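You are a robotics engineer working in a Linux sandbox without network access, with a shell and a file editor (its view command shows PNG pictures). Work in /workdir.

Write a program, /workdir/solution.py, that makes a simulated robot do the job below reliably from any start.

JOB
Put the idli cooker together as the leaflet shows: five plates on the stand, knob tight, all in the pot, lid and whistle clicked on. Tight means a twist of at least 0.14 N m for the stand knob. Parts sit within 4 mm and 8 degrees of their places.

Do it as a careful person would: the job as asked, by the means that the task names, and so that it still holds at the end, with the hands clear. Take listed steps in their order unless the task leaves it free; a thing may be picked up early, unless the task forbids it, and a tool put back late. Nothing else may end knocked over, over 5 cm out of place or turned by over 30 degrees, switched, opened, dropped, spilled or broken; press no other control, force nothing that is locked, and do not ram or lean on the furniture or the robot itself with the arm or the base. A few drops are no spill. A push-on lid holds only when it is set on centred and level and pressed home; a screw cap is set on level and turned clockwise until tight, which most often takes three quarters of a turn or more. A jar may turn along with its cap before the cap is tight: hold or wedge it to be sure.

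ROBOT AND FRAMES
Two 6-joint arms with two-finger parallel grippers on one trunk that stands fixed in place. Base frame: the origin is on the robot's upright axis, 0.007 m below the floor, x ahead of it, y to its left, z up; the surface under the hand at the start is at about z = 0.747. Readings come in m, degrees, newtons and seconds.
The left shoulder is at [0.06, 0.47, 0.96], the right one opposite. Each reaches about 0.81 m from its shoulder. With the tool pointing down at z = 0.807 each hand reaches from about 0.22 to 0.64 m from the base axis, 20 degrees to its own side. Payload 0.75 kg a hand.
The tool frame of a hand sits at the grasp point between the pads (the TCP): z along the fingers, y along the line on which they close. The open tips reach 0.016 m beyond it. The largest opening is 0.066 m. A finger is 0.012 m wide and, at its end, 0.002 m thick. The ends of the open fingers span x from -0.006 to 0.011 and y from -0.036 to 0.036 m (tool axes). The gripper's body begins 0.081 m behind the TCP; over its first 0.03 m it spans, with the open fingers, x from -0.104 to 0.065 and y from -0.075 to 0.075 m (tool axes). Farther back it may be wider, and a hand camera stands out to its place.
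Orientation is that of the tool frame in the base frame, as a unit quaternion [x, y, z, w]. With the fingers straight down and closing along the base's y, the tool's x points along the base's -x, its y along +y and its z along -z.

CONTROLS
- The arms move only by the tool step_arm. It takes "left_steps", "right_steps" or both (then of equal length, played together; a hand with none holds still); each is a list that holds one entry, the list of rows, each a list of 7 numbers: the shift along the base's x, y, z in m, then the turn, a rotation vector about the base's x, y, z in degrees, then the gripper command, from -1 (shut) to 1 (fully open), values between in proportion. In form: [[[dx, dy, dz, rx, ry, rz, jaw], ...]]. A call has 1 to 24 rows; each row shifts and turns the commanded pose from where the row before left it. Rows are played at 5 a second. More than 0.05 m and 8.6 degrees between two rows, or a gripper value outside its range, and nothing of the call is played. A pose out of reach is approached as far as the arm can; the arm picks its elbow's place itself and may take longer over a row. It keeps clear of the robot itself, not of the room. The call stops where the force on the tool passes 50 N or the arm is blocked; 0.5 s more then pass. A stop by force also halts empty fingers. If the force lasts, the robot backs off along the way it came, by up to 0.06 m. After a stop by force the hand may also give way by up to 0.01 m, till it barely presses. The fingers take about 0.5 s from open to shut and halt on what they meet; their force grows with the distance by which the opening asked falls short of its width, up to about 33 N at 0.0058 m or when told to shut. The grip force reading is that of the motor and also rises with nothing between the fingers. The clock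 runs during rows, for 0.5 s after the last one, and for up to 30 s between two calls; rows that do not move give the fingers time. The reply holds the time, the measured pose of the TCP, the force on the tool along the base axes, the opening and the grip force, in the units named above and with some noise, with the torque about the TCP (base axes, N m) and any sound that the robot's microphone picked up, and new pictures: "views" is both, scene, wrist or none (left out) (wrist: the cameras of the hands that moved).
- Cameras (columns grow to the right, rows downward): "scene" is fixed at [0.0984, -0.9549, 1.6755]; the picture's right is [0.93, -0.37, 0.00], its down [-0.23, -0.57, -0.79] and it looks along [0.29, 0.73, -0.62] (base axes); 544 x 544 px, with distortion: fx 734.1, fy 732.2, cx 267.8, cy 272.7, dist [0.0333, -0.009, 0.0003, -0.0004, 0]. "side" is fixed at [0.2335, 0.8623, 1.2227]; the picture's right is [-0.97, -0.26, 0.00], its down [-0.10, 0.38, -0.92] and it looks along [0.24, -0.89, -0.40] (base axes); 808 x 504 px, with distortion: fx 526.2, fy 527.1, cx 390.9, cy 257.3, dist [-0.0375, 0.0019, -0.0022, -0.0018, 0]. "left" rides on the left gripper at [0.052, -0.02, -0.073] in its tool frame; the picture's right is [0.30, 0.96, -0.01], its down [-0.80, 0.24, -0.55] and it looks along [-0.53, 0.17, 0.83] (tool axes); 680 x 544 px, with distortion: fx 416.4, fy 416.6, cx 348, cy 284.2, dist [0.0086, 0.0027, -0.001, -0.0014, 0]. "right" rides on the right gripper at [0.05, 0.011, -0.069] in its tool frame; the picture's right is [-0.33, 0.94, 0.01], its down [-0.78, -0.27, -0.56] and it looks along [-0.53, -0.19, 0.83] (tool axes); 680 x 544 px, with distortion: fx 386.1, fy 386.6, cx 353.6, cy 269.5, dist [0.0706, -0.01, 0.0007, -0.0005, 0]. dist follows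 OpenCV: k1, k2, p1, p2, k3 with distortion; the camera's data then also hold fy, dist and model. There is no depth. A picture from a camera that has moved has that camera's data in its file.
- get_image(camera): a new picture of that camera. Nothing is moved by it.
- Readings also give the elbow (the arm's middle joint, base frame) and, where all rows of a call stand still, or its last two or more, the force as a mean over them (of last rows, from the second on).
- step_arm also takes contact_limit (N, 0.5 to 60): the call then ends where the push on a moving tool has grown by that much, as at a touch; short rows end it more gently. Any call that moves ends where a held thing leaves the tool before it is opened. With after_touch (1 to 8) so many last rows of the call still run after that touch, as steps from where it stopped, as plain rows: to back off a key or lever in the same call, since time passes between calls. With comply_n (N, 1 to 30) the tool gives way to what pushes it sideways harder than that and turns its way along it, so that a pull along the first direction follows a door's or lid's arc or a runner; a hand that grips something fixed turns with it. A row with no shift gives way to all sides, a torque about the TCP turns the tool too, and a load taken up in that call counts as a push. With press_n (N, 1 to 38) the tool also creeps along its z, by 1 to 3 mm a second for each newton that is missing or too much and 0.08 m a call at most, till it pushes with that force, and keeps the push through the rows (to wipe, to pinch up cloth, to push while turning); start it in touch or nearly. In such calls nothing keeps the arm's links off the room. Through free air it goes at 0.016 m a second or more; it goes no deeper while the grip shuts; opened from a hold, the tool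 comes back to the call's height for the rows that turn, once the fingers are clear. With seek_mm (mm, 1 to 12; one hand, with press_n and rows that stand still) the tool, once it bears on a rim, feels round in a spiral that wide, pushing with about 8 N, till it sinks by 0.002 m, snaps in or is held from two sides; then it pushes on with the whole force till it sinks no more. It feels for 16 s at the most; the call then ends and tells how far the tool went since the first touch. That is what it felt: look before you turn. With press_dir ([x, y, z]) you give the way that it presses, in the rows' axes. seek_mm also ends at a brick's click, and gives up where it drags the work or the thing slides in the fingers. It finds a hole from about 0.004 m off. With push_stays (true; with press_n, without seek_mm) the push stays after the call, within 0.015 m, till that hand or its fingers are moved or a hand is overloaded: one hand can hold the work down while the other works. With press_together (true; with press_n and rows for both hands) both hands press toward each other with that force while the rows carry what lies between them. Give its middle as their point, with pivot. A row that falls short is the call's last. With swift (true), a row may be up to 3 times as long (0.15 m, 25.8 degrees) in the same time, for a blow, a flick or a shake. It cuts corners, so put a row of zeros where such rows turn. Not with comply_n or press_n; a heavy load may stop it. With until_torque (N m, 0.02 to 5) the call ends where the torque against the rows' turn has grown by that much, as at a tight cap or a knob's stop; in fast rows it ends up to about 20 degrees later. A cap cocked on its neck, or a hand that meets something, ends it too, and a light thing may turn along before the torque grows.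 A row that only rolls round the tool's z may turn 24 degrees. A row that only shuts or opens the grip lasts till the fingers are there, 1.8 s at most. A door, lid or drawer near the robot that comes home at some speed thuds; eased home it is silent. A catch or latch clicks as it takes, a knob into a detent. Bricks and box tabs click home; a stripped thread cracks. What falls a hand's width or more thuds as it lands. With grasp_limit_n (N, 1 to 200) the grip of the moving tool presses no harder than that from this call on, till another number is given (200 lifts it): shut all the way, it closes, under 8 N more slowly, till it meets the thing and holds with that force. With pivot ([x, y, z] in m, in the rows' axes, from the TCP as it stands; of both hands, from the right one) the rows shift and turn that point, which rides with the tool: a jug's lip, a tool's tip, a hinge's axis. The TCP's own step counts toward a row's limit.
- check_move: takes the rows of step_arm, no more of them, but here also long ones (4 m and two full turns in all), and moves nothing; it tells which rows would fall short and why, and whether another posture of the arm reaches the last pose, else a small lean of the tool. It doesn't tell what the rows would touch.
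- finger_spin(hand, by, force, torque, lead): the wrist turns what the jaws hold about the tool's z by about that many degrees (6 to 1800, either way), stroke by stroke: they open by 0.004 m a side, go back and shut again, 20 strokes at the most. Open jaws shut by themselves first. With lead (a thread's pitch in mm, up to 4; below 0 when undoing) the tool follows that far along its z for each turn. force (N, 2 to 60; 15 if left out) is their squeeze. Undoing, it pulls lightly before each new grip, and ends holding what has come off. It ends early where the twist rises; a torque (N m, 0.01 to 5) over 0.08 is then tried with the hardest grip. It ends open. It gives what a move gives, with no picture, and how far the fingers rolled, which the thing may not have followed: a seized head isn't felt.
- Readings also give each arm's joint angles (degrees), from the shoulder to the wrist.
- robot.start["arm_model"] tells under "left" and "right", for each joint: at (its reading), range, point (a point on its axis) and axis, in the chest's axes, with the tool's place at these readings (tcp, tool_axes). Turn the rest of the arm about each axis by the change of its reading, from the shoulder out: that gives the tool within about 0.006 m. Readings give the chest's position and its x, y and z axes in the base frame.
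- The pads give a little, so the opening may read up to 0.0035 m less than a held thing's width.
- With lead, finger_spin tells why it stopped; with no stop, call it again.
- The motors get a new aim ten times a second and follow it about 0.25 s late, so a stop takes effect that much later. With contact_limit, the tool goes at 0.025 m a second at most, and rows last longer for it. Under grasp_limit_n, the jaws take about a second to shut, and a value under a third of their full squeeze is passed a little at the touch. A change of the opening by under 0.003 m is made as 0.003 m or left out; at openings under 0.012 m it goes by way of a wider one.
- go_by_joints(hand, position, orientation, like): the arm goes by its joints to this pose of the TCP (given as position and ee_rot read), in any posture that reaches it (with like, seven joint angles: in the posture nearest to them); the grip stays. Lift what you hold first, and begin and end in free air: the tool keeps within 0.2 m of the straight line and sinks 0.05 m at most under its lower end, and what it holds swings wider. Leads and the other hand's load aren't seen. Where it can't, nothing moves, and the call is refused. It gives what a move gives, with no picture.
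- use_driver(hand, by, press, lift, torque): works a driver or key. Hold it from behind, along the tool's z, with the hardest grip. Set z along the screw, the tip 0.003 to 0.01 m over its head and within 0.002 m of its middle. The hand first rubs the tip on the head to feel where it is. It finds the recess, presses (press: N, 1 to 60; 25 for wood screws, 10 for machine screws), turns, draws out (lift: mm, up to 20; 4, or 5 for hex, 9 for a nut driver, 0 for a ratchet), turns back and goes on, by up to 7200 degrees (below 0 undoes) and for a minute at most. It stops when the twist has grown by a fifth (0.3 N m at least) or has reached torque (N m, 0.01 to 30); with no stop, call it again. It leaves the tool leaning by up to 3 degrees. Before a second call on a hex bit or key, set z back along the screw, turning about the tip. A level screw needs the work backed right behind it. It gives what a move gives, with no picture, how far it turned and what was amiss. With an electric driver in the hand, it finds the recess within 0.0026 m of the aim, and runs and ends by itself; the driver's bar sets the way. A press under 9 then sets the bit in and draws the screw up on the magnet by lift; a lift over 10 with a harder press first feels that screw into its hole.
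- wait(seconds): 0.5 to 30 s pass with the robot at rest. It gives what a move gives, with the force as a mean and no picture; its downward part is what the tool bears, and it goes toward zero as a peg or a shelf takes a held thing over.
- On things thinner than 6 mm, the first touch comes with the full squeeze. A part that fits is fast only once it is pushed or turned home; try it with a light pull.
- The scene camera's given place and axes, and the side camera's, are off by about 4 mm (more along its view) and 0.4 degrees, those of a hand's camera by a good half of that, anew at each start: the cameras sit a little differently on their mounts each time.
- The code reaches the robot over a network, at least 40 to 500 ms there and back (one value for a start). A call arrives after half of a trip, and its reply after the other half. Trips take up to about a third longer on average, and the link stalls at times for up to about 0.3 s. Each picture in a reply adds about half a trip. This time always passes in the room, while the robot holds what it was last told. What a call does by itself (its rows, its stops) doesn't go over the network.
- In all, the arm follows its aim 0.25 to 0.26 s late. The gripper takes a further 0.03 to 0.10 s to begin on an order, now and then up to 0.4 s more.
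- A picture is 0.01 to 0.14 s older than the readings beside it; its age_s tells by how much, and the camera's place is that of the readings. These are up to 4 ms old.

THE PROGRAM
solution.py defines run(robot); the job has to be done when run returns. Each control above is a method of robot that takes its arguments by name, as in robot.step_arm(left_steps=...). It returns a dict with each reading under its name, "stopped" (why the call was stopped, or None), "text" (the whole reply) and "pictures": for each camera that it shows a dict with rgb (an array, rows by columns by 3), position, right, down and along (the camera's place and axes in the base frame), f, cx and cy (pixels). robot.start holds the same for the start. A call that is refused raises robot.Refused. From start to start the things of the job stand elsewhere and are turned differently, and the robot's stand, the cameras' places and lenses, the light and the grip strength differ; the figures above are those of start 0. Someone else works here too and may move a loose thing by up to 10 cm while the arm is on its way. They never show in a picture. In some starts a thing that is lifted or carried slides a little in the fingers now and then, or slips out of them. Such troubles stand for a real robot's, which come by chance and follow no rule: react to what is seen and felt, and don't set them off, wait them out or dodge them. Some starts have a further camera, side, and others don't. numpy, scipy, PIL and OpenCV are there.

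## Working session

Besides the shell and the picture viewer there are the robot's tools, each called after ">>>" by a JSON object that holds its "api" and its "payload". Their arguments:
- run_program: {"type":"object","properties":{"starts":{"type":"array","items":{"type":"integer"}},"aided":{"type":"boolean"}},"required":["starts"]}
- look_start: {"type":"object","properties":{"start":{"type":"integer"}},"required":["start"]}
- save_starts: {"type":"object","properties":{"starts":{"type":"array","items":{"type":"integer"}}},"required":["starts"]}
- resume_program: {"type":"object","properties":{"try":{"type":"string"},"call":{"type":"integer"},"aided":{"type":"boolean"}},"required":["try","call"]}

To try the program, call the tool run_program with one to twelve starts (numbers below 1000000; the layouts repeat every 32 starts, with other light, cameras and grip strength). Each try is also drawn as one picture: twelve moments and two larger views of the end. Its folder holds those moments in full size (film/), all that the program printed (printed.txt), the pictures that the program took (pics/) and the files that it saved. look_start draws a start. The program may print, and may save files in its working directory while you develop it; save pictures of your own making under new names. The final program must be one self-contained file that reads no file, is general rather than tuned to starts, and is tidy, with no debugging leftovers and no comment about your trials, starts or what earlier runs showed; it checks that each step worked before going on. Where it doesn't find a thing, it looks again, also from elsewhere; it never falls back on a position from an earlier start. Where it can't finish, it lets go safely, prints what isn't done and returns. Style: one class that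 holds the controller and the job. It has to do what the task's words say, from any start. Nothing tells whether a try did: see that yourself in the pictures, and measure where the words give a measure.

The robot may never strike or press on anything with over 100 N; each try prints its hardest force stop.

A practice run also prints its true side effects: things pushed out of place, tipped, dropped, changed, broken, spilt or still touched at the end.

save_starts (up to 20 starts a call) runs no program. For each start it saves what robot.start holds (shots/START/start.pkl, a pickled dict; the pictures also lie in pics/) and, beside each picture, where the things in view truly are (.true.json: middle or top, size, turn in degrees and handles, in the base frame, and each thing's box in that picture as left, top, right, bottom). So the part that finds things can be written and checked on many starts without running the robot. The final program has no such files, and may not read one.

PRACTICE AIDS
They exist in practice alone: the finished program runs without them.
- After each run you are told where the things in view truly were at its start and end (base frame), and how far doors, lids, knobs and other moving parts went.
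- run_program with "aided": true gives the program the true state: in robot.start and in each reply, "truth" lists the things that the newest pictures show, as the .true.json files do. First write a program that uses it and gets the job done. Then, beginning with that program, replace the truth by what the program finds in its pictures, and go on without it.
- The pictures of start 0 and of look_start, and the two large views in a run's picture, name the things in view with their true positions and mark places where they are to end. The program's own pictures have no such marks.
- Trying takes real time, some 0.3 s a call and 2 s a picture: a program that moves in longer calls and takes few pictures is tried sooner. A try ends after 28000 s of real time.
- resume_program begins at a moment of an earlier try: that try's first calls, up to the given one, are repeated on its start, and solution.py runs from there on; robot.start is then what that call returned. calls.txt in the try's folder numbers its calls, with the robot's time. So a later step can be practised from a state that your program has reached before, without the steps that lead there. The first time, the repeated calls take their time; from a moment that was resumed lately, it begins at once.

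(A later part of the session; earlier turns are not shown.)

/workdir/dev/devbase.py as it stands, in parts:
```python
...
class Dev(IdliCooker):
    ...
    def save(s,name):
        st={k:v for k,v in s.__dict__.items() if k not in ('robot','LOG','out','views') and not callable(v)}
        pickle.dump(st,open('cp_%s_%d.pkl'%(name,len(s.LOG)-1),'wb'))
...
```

```bash
cd /workdir/runs; grep -v "step_arm$" 049_start1031/calls.txt | head -5; ls 049_start1031 049_start1031/film | tr '\n' ' '; python3 -c "
from PIL import Image; im=Image.open('049_start1031/film.png'); print(im.size); im.thumbnail((1300,1300)); im.save('/tmp/f.png')"
```

```text
049_start1031: calls.txt film film.png pics printed.txt solution.py  049_start1031/film: 00_0s.png 01_47s.png 02_93s.png 03_166s.png 04_258s.png 05_403s.png 06_553s.png 07_797s.png 08_933s.png 09_1149s.png 10_1343s.png 11_1621s.png (1280, 1000)
```

View /tmp/f.png

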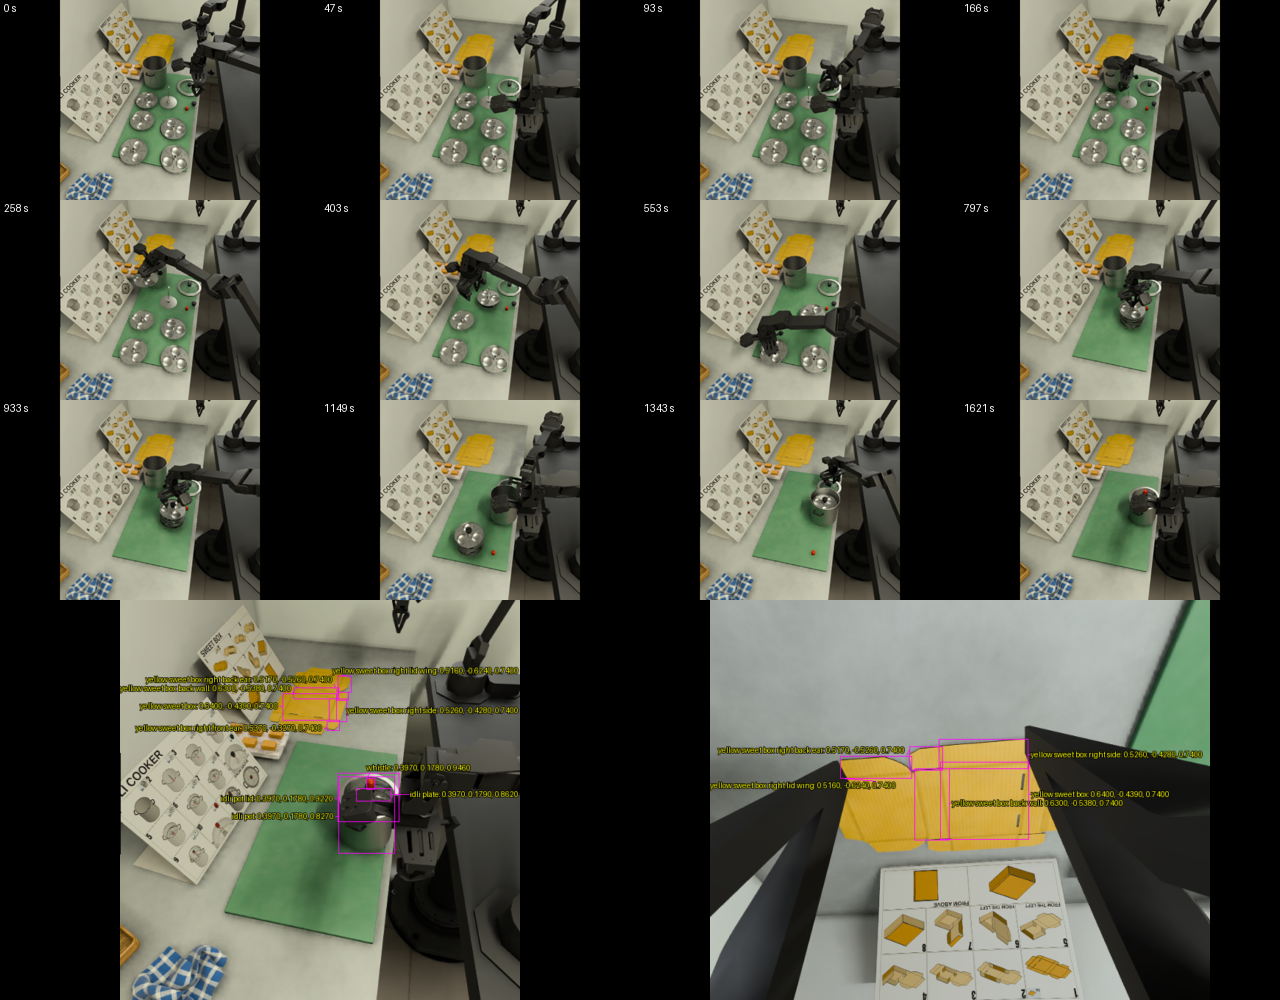

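```bash
cd /workdir; md5sum solution.py runs/049_start1031/solution.py; ls runs | tail -3
```

```text
3f70cbc50f575e8eaf651f4b146c201b  solution.py
3f70cbc50f575e8eaf651f4b146c201b  runs/049_start1031/solution.py
049_start1031
049_start1032
049_start1033
```

>>> {"api": "run_program", "payload": {"starts": [1034,1035,1036,1037,1038,1039]}}

```text
start 1034: the program ran to its end; ended at 1738 s after 1167 calls; force stops 0; side effects: none; picture: runs/050_start1034/film.png
truly, at the start (base frame, m): idli pot middle [0.525, -0.099, 0.829], turned -104.0 degrees; idli stand middle [0.371, 0.087, 0.82], turned -54.0 degrees; idli plate middle [0.368, 0.219, 0.768], turned 99.0 degrees; idli plate middle [0.315, 0.465, 0.762], turned -66.0 degrees; idli plate middle [0.506, 0.265, 0.768], turned 176.0 degrees; idli plate middle [0.519, 0.416, 0.768], turned 6.0 degrees; idli plate middle [0.557, 0.075, 0.768], turned -111.0 degrees; stand knob middle [0.281, 0.125, 0.764], turned 25.0 degrees; idli pot lid middle [0.341, -0.117, 0.778], turned 46.0 degrees; whistle middle [0.267, 0.046, 0.764], turned 74.0 degrees; green board middle [0.431, 0.128, 0.747], turned -89.0 degrees; yellow sweet box right front ear middle [0.512, -0.332, 0.743], turned to -0.0 degrees (shut 90.0, open 0.0); mango sweet middle [0.685, -0.112, 0.787], turned 93.0 degrees; mango sweet middle [0.681, -0.176, 0.787], turned 90.0 degrees; yellow sweet box inner wall middle [0.625, -0.282, 0.743], turned to 0.0 degrees (shut 90.0, open 0.0)
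truly, at the end (base frame, m): idli pot middle [0.327, 0.13, 0.829], turned -102.0 degrees; idli stand middle [0.327, 0.131, 0.824], turned -66.0 degrees; idli plate middle [0.327, 0.132, 0.783], turned 78.0 degrees; idli plate middle [0.327, 0.131, 0.863], turned -42.0 degrees; idli plate middle [0.326, 0.131, 0.823], turned -161.0 degrees; idli plate middle [0.327, 0.131, 0.843], turned -102.0 degrees; idli plate middle [0.326, 0.131, 0.803], turned 139.0 degrees; stand knob middle [0.327, 0.131, 0.89], turned 160.0 degrees; idli pot lid middle [0.327, 0.13, 0.922], turned 46.0 degrees; whistle middle [0.327, 0.13, 0.946], turned 89.0 degrees; yellow sweet box right side middle [0.513, -0.434, 0.743], turned to 0.0 degrees (shut 90.0, open 0.0); yellow sweet box right back ear middle [0.514, -0.533, 0.743], turned to 0.0 degrees (shut 90.0, open 0.0); yellow sweet box right front ear middle [0.512, -0.332, 0.743], turned to -0.0 degrees (shut 90.0, open 0.0); yellow sweet box right lid wing middle [0.525, -0.63, 0.743], turned to 0.0 degrees (shut 90.0, open 0.0); yellow sweet box middle [0.627, -0.433, 0.743], turned -179.0 degrees; yellow sweet box back wall middle [0.628, -0.532, 0.743], turned to -0.0 degrees (shut 90.0, open 0.0)
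truly, parts that move: yellow sweet box right front ear turns from 90 (shut) to 0 (open) degrees: -0 at the start, -0 to -0 on the way, -0 at the end; yellow sweet box inner wall turns from 90 (shut) to 0 (open) degrees: 0 at the start, 0 to 0 on the way, 0 at the end; yellow sweet box right side turns from 90 (shut) to 0 (open) degrees: 0 at the start, 0 to 0 on the way, 0 at the end; yellow sweet box right back ear turns from 90 (shut) to 0 (open) degrees: 0 at the start, 0 to 0 on the way, 0 at the end; yellow sweet box right lid wing turns from 90 (shut) to 0 (open) degrees: 0 at the start, 0 to 0 on the way, 0 at the end; yellow sweet box back wall turns from 90 (shut) to 0 (open) degrees: -0 at the start, -0 to -0 on the way, -0 at the end; yellow sweet box wall top turns from 90 (shut) to 0 (open) degrees: -0 at the start, -0 to -0 on the way, -0 at the end; yellow sweet box front wall turns from 90 (shut) to 0 (open) degrees: -0 at the start, -0 to -0 on the way, -0 at the end
The idli cooker is put together.

start 1035: the program ran to its end; ended at 2425 s after 1318 calls; force stops 0; side effects: none; picture: runs/050_start1035/film.png
truly, at the start (base frame, m): idli pot middle [0.565, -0.228, 0.822], turned -89.0 degrees; idli stand middle [0.41, -0.107, 0.813], turned 35.0 degrees; idli plate middle [0.4, 0.14, 0.76], turned 65.0 degrees; idli plate middle [0.431, 0.298, 0.76], turned 139.0 degrees; idli plate middle [0.583, 0.102, 0.76], turned 143.0 degrees; idli plate middle [0.609, 0.259, 0.76], turned -155.0 degrees; idli plate middle [0.599, -0.049, 0.76], turned -124.0 degrees; stand knob middle [0.305, 0.047, 0.756], turned 49.0 degrees; idli pot lid middle [0.337, -0.284, 0.77], turned 124.0 degrees; whistle middle [0.329,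 -0.025, 0.755], turned -57.0 degrees; green board middle [0.48, 0.007, 0.739], turned -96.0 degrees
truly, at the end (base frame, m): idli pot middle [0.388, 0.179, 0.822], turned -39.0 degrees; idli stand middle [0.387, 0.178, 0.817], turned 151.0 degrees; idli plate middle [0.387, 0.178, 0.857], turned -158.0 degrees; idli plate middle [0.387, 0.178, 0.775], turned -34.0 degrees; idli plate middle [0.387, 0.178, 0.816], turned 86.0 degrees; idli plate middle [0.387, 0.179, 0.836], turned 146.0 degrees; idli plate middle [0.387, 0.179, 0.795], turned 26.0 degrees; stand knob middle [0.387, 0.178, 0.884], turned -156.0 degrees; idli pot lid middle [0.388, 0.179, 0.917], turned 158.0 degrees; whistle middle [0.388, 0.179, 0.942], turned 32.0 degrees; yellow sweet box right front ear middle [0.506, -0.46, 0.734], turned to -0.0 degrees (shut 90.0, open 0.0); yellow sweet box right side middle [0.495, -0.561, 0.734], turned to 0.0 degrees (shut 90.0, open 0.0); yellow sweet box right back ear middle [0.484, -0.659, 0.734], turned to 0.0 degrees (shut 90.0, open 0.0); yellow sweet box front wall middle [0.619, -0.475, 0.734], turned to -0.0 degrees (shut 90.0, open 0.0); yellow sweet box wall top middle [0.622, -0.449, 0.734], turned to -0.0 degrees (shut 90.0, open 0.0); yellow sweet box inner wall middle [0.625, -0.424, 0.734], turned to 0.0 degrees (shut 90.0, open 0.0)
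truly, parts that move: yellow sweet box right front ear turns from 90 (shut) to 0 (open) degrees: -0 at the start, -0 to -0 on the way, -0 at the end; yellow sweet box right side turns from 90 (shut) to 0 (open) degrees: 0 at the start, 0 to 0 on the way, 0 at the end; yellow sweet box right back ear turns from 90 (shut) to 0 (open) degrees: 0 at the start, 0 to 0 on the way, 0 at the end; yellow sweet box front wall turns from 90 (shut) to 0 (open) degrees: -0 at the start, -0 to -0 on the way, -0 at the end; yellow sweet box wall top turns from 90 (shut) to 0 (open) degrees: -0 at the start, -0 to -0 on the way, -0 at the end; yellow sweet box inner wall turns from 90 (shut) to 0 (open) degrees: 0 at the start, 0 to 0 on the way, 0 at the end
Setback: the pot slipped out of the fingers.
Setback: the plate slipped out of the fingers.
Setback: the pot slipped out of the fingers.
Setback: the lid slipped out of the fingers.
The idli cooker is put together.

start 1036: the program ran to its end; ended at 2735 s after 1352 calls; force stops 2, the hardest at 50 N; side effects: none; picture: runs/050_start1036/film.png
truly, at the start (base frame, m): idli pot middle [0.577, -0.206, 0.831], turned -93.0 degrees; idli stand middle [0.426, -0.019, 0.821], turned -69.0 degrees; idli plate middle [0.42, 0.127, 0.769], turned -66.0 degrees; idli plate middle [0.437, 0.288, 0.769], turned -48.0 degrees; idli plate middle [0.579, 0.118, 0.769], turned 94.0 degrees; idli plate middle [0.58, 0.3, 0.769], turned -49.0 degrees; idli plate middle [0.591, -0.024, 0.769], turned -65.0 degrees; stand knob middle [0.344, 0.051, 0.765], turned -7.0 degrees; idli pot lid middle [0.389, -0.162, 0.779], turned 106.0 degrees; whistle middle [0.403, -0.301, 0.764], turned 174.0 degrees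; green board middle [0.483, 0.024, 0.748], turned -95.0 degrees; yellow sweet box right front ear middle [0.528, -0.419, 0.743], turned to -0.0 degrees (shut 90.0, open 0.0)
truly, at the end (base frame, m): idli pot middle [0.39, 0.172, 0.831], turned -30.0 degrees; idli stand middle [0.391, 0.17, 0.825], turned 47.0 degrees; idli plate middle [0.391, 0.171, 0.865], turned 30.0 degrees; idli plate middle [0.391, 0.171, 0.804], turned 86.0 degrees; idli plate middle [0.391, 0.171, 0.845], turned -154.0 degrees; idli plate middle [0.391, 0.171, 0.783], turned 26.0 degrees; idli plate middle [0.391, 0.171, 0.824], turned 145.0 degrees; stand knob middle [0.391, 0.17, 0.892], turned -54.0 degrees; idli pot lid middle [0.39, 0.172, 0.925], turned 131.0 degrees; whistle middle [0.39, 0.172, 0.95], turned 127.0 degrees; yellow sweet box right side middle [0.52, -0.52, 0.743], turned to 0.0 degrees (shut 90.0, open 0.0); yellow sweet box right front ear middle [0.528, -0.419, 0.743], turned to -0.0 degrees (shut 90.0, open 0.0); yellow sweet box right back ear middle [0.512, -0.618, 0.743], turned to 0.0 degrees (shut 90.0, open 0.0); yellow sweet box middle [0.634, -0.529, 0.743], turned 175.0 degrees; yellow sweet box front wall middle [0.642, -0.43, 0.743], turned to -0.0 degrees (shut 90.0, open 0.0); yellow sweet box right lid wing middle [0.514, -0.716, 0.743], turned to 0.0 degrees (shut 90.0, open 0.0)
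truly, parts that move: yellow sweet box right front ear turns from 90 (shut) to 0 (open) degrees: -0 at the start, -0 to -0 on the way, -0 at the end; yellow sweet box right side turns from 90 (shut) to 0 (open) degrees: 0 at the start, 0 to 0 on the way, 0 at the end; yellow sweet box right back ear turns from 90 (shut) to 0 (open) degrees: 0 at the start, 0 to 0 on the way, 0 at the end; yellow sweet box front wall turns from 90 (shut) to 0 (open) degrees: -0 at the start, -0 to -0 on the way, -0 at the end; yellow sweet box wall top turns from 90 (shut) to 0 (open) degrees: -0 at the start, -0 to -0 on the way, -0 at the end; yellow sweet box inner wall turns from 90 (shut) to 0 (open) degrees: 0 at the start, 0 to 0 on the way, 0 at the end; yellow sweet box right lid wing turns from 90 (shut) to 0 (open) degrees: 0 at the start, 0 to 0 on the way, 0 at the end
Setback: a plate had turned on the stand.
Setback: a plate had turned on the stand.
Setback: there is no free way for the hand.
Setback: the pot has moved.
Setback: the stand has moved.
The idli cooker is put together.

start 1037: the program ran to its end; ended at 1654 s after 880 calls; force stops 0; side effects: none; picture: runs/050_start1037/film.png
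truly, at the start (base frame, m): idli pot middle [0.601, -0.076, 0.822], turned -80.0 degrees; idli stand middle [0.467, 0.105, 0.813], turned -98.0 degrees; idli plate middle [0.423, 0.297, 0.761], turned 82.0 degrees; idli plate middle [0.431, 0.426, 0.761], turned 160.0 degrees; idli plate middle [0.586, 0.285, 0.761], turned 27.0 degrees; idli plate middle [0.621, 0.429, 0.761], turned 157.0 degrees; idli plate middle [0.599, 0.123, 0.761], turned 37.0 degrees; stand knob middle [0.331, 0.286, 0.746], turned 156.0 degrees; idli pot lid middle [0.387, -0.125, 0.771], turned 8.0 degrees; whistle middle [0.38, 0.13, 0.757], turned -179.0 degrees; green board middle [0.51, 0.172, 0.74], turned -93.0 degrees
truly, at the end (base frame, m): idli pot middle [0.403, 0.235, 0.822], turned -54.0 degrees; idli stand middle [0.404, 0.235, 0.817], turned 93.0 degrees; idli plate middle [0.403, 0.235, 0.856], turned -174.0 degrees; idli plate middle [0.404, 0.235, 0.776], turned -53.0 degrees; idli plate middle [0.403, 0.235, 0.836], turned 127.0 degrees; idli plate middle [0.404, 0.235, 0.816], turned 67.0 degrees; idli plate middle [0.404, 0.235, 0.796], turned 7.0 degrees; stand knob middle [0.404, 0.235, 0.883], turned 132.0 degrees; idli pot lid middle [0.403, 0.235, 0.916], turned 38.0 degrees; whistle middle [0.403, 0.235, 0.94], turned -164.0 degrees; yellow sweet box right back ear middle [0.541, -0.508, 0.736], turned to 0.0 degrees (shut 90.0, open 0.0); yellow sweet box right side middle [0.548, -0.41, 0.736], turned to 0.0 degrees (shut 90.0, open 0.0); yellow sweet box right lid wing middle [0.544, -0.606, 0.736], turned to 0.0 degrees (shut 90.0, open 0.0); yellow sweet box right front ear middle [0.556, -0.309, 0.736], turned to -0.0 degrees (shut 90.0, open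 0.0)
truly, parts that move: yellow sweet box right back ear turns from 90 (shut) to 0 (open) degrees: 0 at the start, 0 to 0 on the way, 0 at the end; yellow sweet box right side turns from 90 (shut) to 0 (open) degrees: 0 at the start, 0 to 0 on the way, 0 at the end; yellow sweet box right lid wing turns from 90 (shut) to 0 (open) degrees: 0 at the start, 0 to 0 on the way, 0 at the end; yellow sweet box right front ear turns from 90 (shut) to 0 (open) degrees: -0 at the start, -0 to -0 on the way, -0 at the end; yellow sweet box inner wall turns from 90 (shut) to 0 (open) degrees: 0 at the start, 0 to 0 on the way, 0 at the end; yellow sweet box wall top turns from 90 (shut) to 0 (open) degrees: -0 at the start, -0 to -0 on the way, -0 at the end; yellow sweet box front wall turns from 90 (shut) to 0 (open) degrees: -0 at the start, -0 to -0 on the way, -0 at the end
The idli cooker is put together.

start 1038: the program ran to its end; ended at 1575 s after 860 calls; force stops 0; side effects: none; picture: runs/050_start1038/film.png
truly, at the start (base frame, m): idli pot middle [0.563, -0.048, 0.83], turned -76.0 degrees; idli stand middle [0.419, 0.115, 0.821], turned -69.0 degrees; idli plate middle [0.373, 0.26, 0.771], turned 67.0 degrees; idli plate middle [0.333, 0.414, 0.771], turned -83.0 degrees; idli plate middle [0.512, 0.283, 0.771], turned 12.0 degrees; idli plate middle [0.483, 0.449, 0.771], turned -155.0 degrees; idli plate middle [0.563, 0.152, 0.771], turned 50.0 degrees; stand knob middle [0.313, 0.138, 0.767], turned -57.0 degrees; idli pot lid middle [0.348, -0.094, 0.781], turned 112.0 degrees; whistle middle [0.394, 0.023, 0.767], turned -2.0 degrees; green board middle [0.448, 0.18, 0.751], turned -85.0 degrees; yellow sweet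 box right front ear middle [0.564, -0.273, 0.746], turned to -0.0 degrees (shut 90.0, open 0.0); mango sweet middle [0.721, -0.104, 0.795], turned -176.0 degrees; mango sweet middle [0.72, -0.04, 0.79], turned 97.0 degrees; yellow sweet box inner wall middle [0.673, -0.214, 0.746], turned to 0.0 degrees (shut 90.0, open 0.0)
truly, at the end (base frame, m): idli pot middle [0.334, 0.157, 0.83], turned -47.0 degrees; idli stand middle [0.332, 0.158, 0.825], turned -102.0 degrees; idli plate middle [0.333, 0.158, 0.844], turned -47.0 degrees; idli plate middle [0.333, 0.158, 0.863], turned 13.0 degrees; idli plate middle [0.333, 0.158, 0.824], turned -108.0 degrees; idli plate middle [0.332, 0.158, 0.785], turned 132.0 degrees; idli plate middle [0.333, 0.158, 0.805], turned -168.0 degrees; stand knob middle [0.332, 0.158, 0.889], turned 18.0 degrees; idli pot lid middle [0.334, 0.157, 0.921], turned 127.0 degrees; whistle middle [0.334, 0.157, 0.944], turned 28.0 degrees; yellow sweet box right back ear middle [0.582, -0.472, 0.746], turned to 0.0 degrees (shut 90.0, open 0.0); yellow sweet box right side middle [0.573, -0.374, 0.746], turned to 0.0 degrees (shut 90.0, open 0.0); yellow sweet box right lid wing middle [0.6, -0.569, 0.746], turned to 0.0 degrees (shut 90.0, open 0.0); yellow sweet box right front ear middle [0.564, -0.273, 0.746], turned to -0.0 degrees (shut 90.0, open 0.0); green board middle [0.448, 0.18, 0.751], turned -85.0 degrees
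truly, parts that move: yellow sweet box right front ear turns from 90 (shut) to 0 (open) degrees: -0 at the start, -0 to -0 on the way, -0 at the end; yellow sweet box inner wall turns from 90 (shut) to 0 (open) degrees: 0 at the start, 0 to 0 on the way, 0 at the end; yellow sweet box right back ear turns from 90 (shut) to 0 (open) degrees: 0 at the start, 0 to 0 on the way, 0 at the end; yellow sweet box right side turns from 90 (shut) to 0 (open) degrees: 0 at the start, 0 to 0 on the way, 0 at the end; yellow sweet box right lid wing turns from 90 (shut) to 0 (open) degrees: 0 at the start, 0 to 0 on the way, 0 at the end; yellow sweet box wall top turns from 90 (shut) to 0 (open) degrees: -0 at the start, -0 to -0 on the way, -0 at the end; yellow sweet box front wall turns from 90 (shut) to 0 (open) degrees: -0 at the start, -0 to -0 on the way, -0 at the end
The idli cooker is put together.

start 1039: the program ran to its end; ended at 1848 s after 1005 calls; force stops 0; side effects: none; picture: runs/050_start1039/film.png
truly, at the start (base frame, m): idli pot middle [0.595, -0.088, 0.835], turned -84.0 degrees; idli stand middle [0.448, 0.115, 0.826], turned -70.0 degrees; idli plate middle [0.391, 0.24, 0.776], turned 140.0 degrees; idli plate middle [0.314, 0.446, 0.776], turned -122.0 degrees; idli plate middle [0.531, 0.261, 0.776], turned 136.0 degrees; idli plate middle [0.513, 0.433, 0.776], turned 7.0 degrees; idli plate middle [0.571, 0.12, 0.776], turned -14.0 degrees; stand knob middle [0.474, 0.011, 0.772], turned -26.0 degrees; idli pot lid middle [0.39, -0.129, 0.786], turned -14.0 degrees; whistle middle [0.361, 0.04, 0.772], turned -111.0 degrees; green board middle [0.474, 0.145, 0.756], turned -84.0 degrees; yellow sweet box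 right front ear middle [0.595, -0.307, 0.751], turned to -0.0 degrees (shut 90.0, open 0.0)
truly, at the end (base frame, m): idli pot middle [0.355, 0.152, 0.835], turned -69.0 degrees; idli stand middle [0.355, 0.152, 0.83], turned -139.0 degrees; idli plate middle [0.355, 0.152, 0.849], turned 111.0 degrees; idli plate middle [0.355, 0.152, 0.868], turned 172.0 degrees; idli plate middle [0.354, 0.152, 0.81], turned -9.0 degrees; idli plate middle [0.355, 0.152, 0.829], turned 51.0 degrees; idli plate middle [0.355, 0.152, 0.79], turned -69.0 degrees; stand knob middle [0.355, 0.152, 0.894], turned 115.0 degrees; idli pot lid middle [0.355, 0.152, 0.926], turned 1.0 degrees; whistle middle [0.355, 0.152, 0.95], turned -96.0 degrees; yellow sweet box right side middle [0.605, -0.408, 0.751], turned to 0.0 degrees (shut 90.0, open 0.0); yellow sweet box right back ear middle [0.615, -0.507, 0.751], turned to 0.0 degrees (shut 90.0, open 0.0); yellow sweet box right front ear middle [0.595, -0.307, 0.751], turned to -0.0 degrees (shut 90.0, open 0.0); yellow sweet box right lid wing middle [0.634, -0.603, 0.751], turned to 0.0 degrees (shut 90.0, open 0.0)
truly, parts that move: yellow sweet box right front ear turns from 90 (shut) to 0 (open) degrees: -0 at the start, -0 to -0 on the way, -0 at the end; yellow sweet box right side turns from 90 (shut) to 0 (open) degrees: 0 at the start, 0 to 0 on the way, 0 at the end; yellow sweet box right back ear turns from 90 (shut) to 0 (open) degrees: 0 at the start, 0 to 0 on the way, 0 at the end; yellow sweet box right lid wing turns from 90 (shut) to 0 (open) degrees: 0 at the start, 0 to 0 on the way, 0 at the end; yellow sweet box inner wall turns from 90 (shut) to 0 (open) degrees: 0 at the start, 0 to 0 on the way, 0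 at the end; yellow sweet box wall top turns from 90 (shut) to 0 (open) degrees: -0 at the start, -0 to -0 on the way, -0 at the end; yellow sweet box front wall turns from 90 (shut) to 0 (open) degrees: -0 at the start, -0 to -0 on the way, -0 at the end
Setback: the plate slipped out of the fingers.
Setback: the pot slipped out of the fingers.
The idli cooker is put together.
```

View /workdir/runs/050_start1036/film.png

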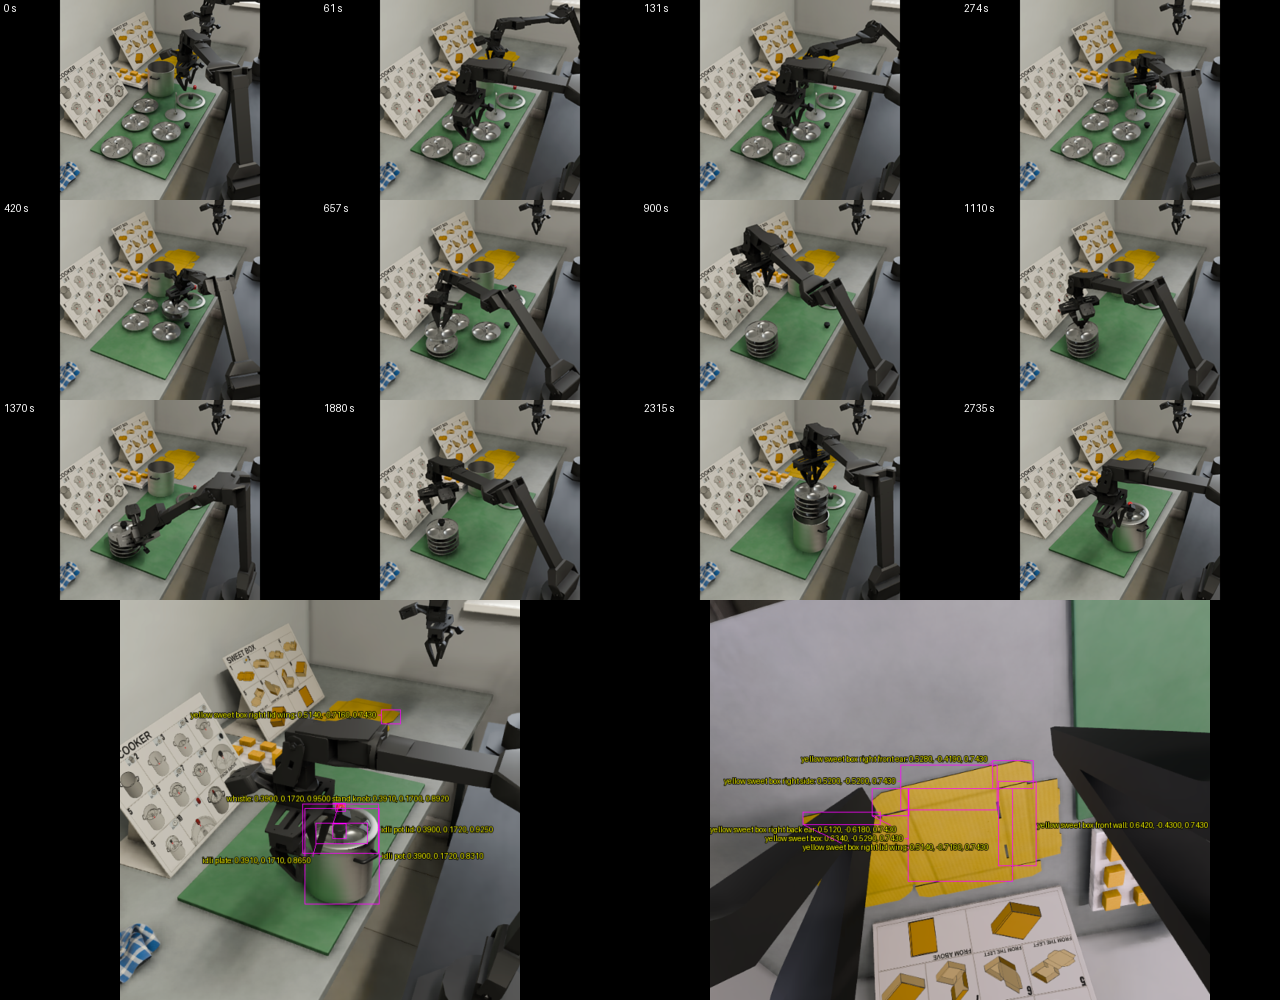

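```bash
cd /workdir; md5sum solution.py runs/050_start1039/solution.py; head -24 solution.py; tail -4 solution.py; cat runs/0{49,50}_*/printed.txt | sort | uniq -c; grep -l slipped runs/0{49,50}_*/printed.txt | wc -l; grep -l "has moved" runs/0{49,50}_*/printed.txt | wc -l
```

```text
3f70cbc50f575e8eaf651f4b146c201b  solution.py
3f70cbc50f575e8eaf651f4b146c201b  runs/050_start1039/solution.py
"""Puts the idli cooker together: five plates on the stand, knob tight, all in the pot,
lid and whistle clicked on."""
from functools import partial
from itertools import product
from types import SimpleNamespace as Record

import cv2
import numpy as np
from numpy.linalg import inv, norm
from scipy.ndimage import gaussian_filter, maximum_filter
from scipy.spatial import cKDTree
from scipy.spatial.transform import Rotation

MM, DEG = 1e-3, np.pi / 180

# The robot
JOINTS = [0, 1, 3, 4, 5, 6]
LINK_MASSES = np.array([0, 0.8, 0.32, 0.41, 0.12, 0.65])
FRICTION = np.array([0.17, 0.5, 0.31, 0.12, 0.25, 0.15]) * DEG    # how far a moving joint trails
LOAD_FRICTION = np.array([0, 0.1, 0.03, 0, 0, 0]) * DEG           # and how much more for each N m
GIVE = np.array([0.2, 0.2, 0.1, 0.45, 0.45, 0]) * DEG             # how far it gives for each N m
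WEAK_SHOULDER, STRONG_SHOULDER = 10.0, 12.0                       # the N m that a shoulder can raise
FRICTION_PUSH = 5.0                                               # what friction adds to the force reading
FAULT_SPREAD = np.r_[


def run(robot):
    IdliCooker(robot).work()
      2 Setback: a plate had turned on the stand.
      1 Setback: the lid slipped out of the fingers.
      2 Setback: the plate has moved.
      2 Setback: the plate slipped out of the fingers.
      1 Setback: the pot has moved.
      4 Setback: the pot slipped out of the fingers.
      1 Setback: the stand has moved.
      1 Setback: the stand slipped out of the fingers.
      2 Setback: there is no free way for the hand.
     12 The idli cooker is put together.
4
3
```

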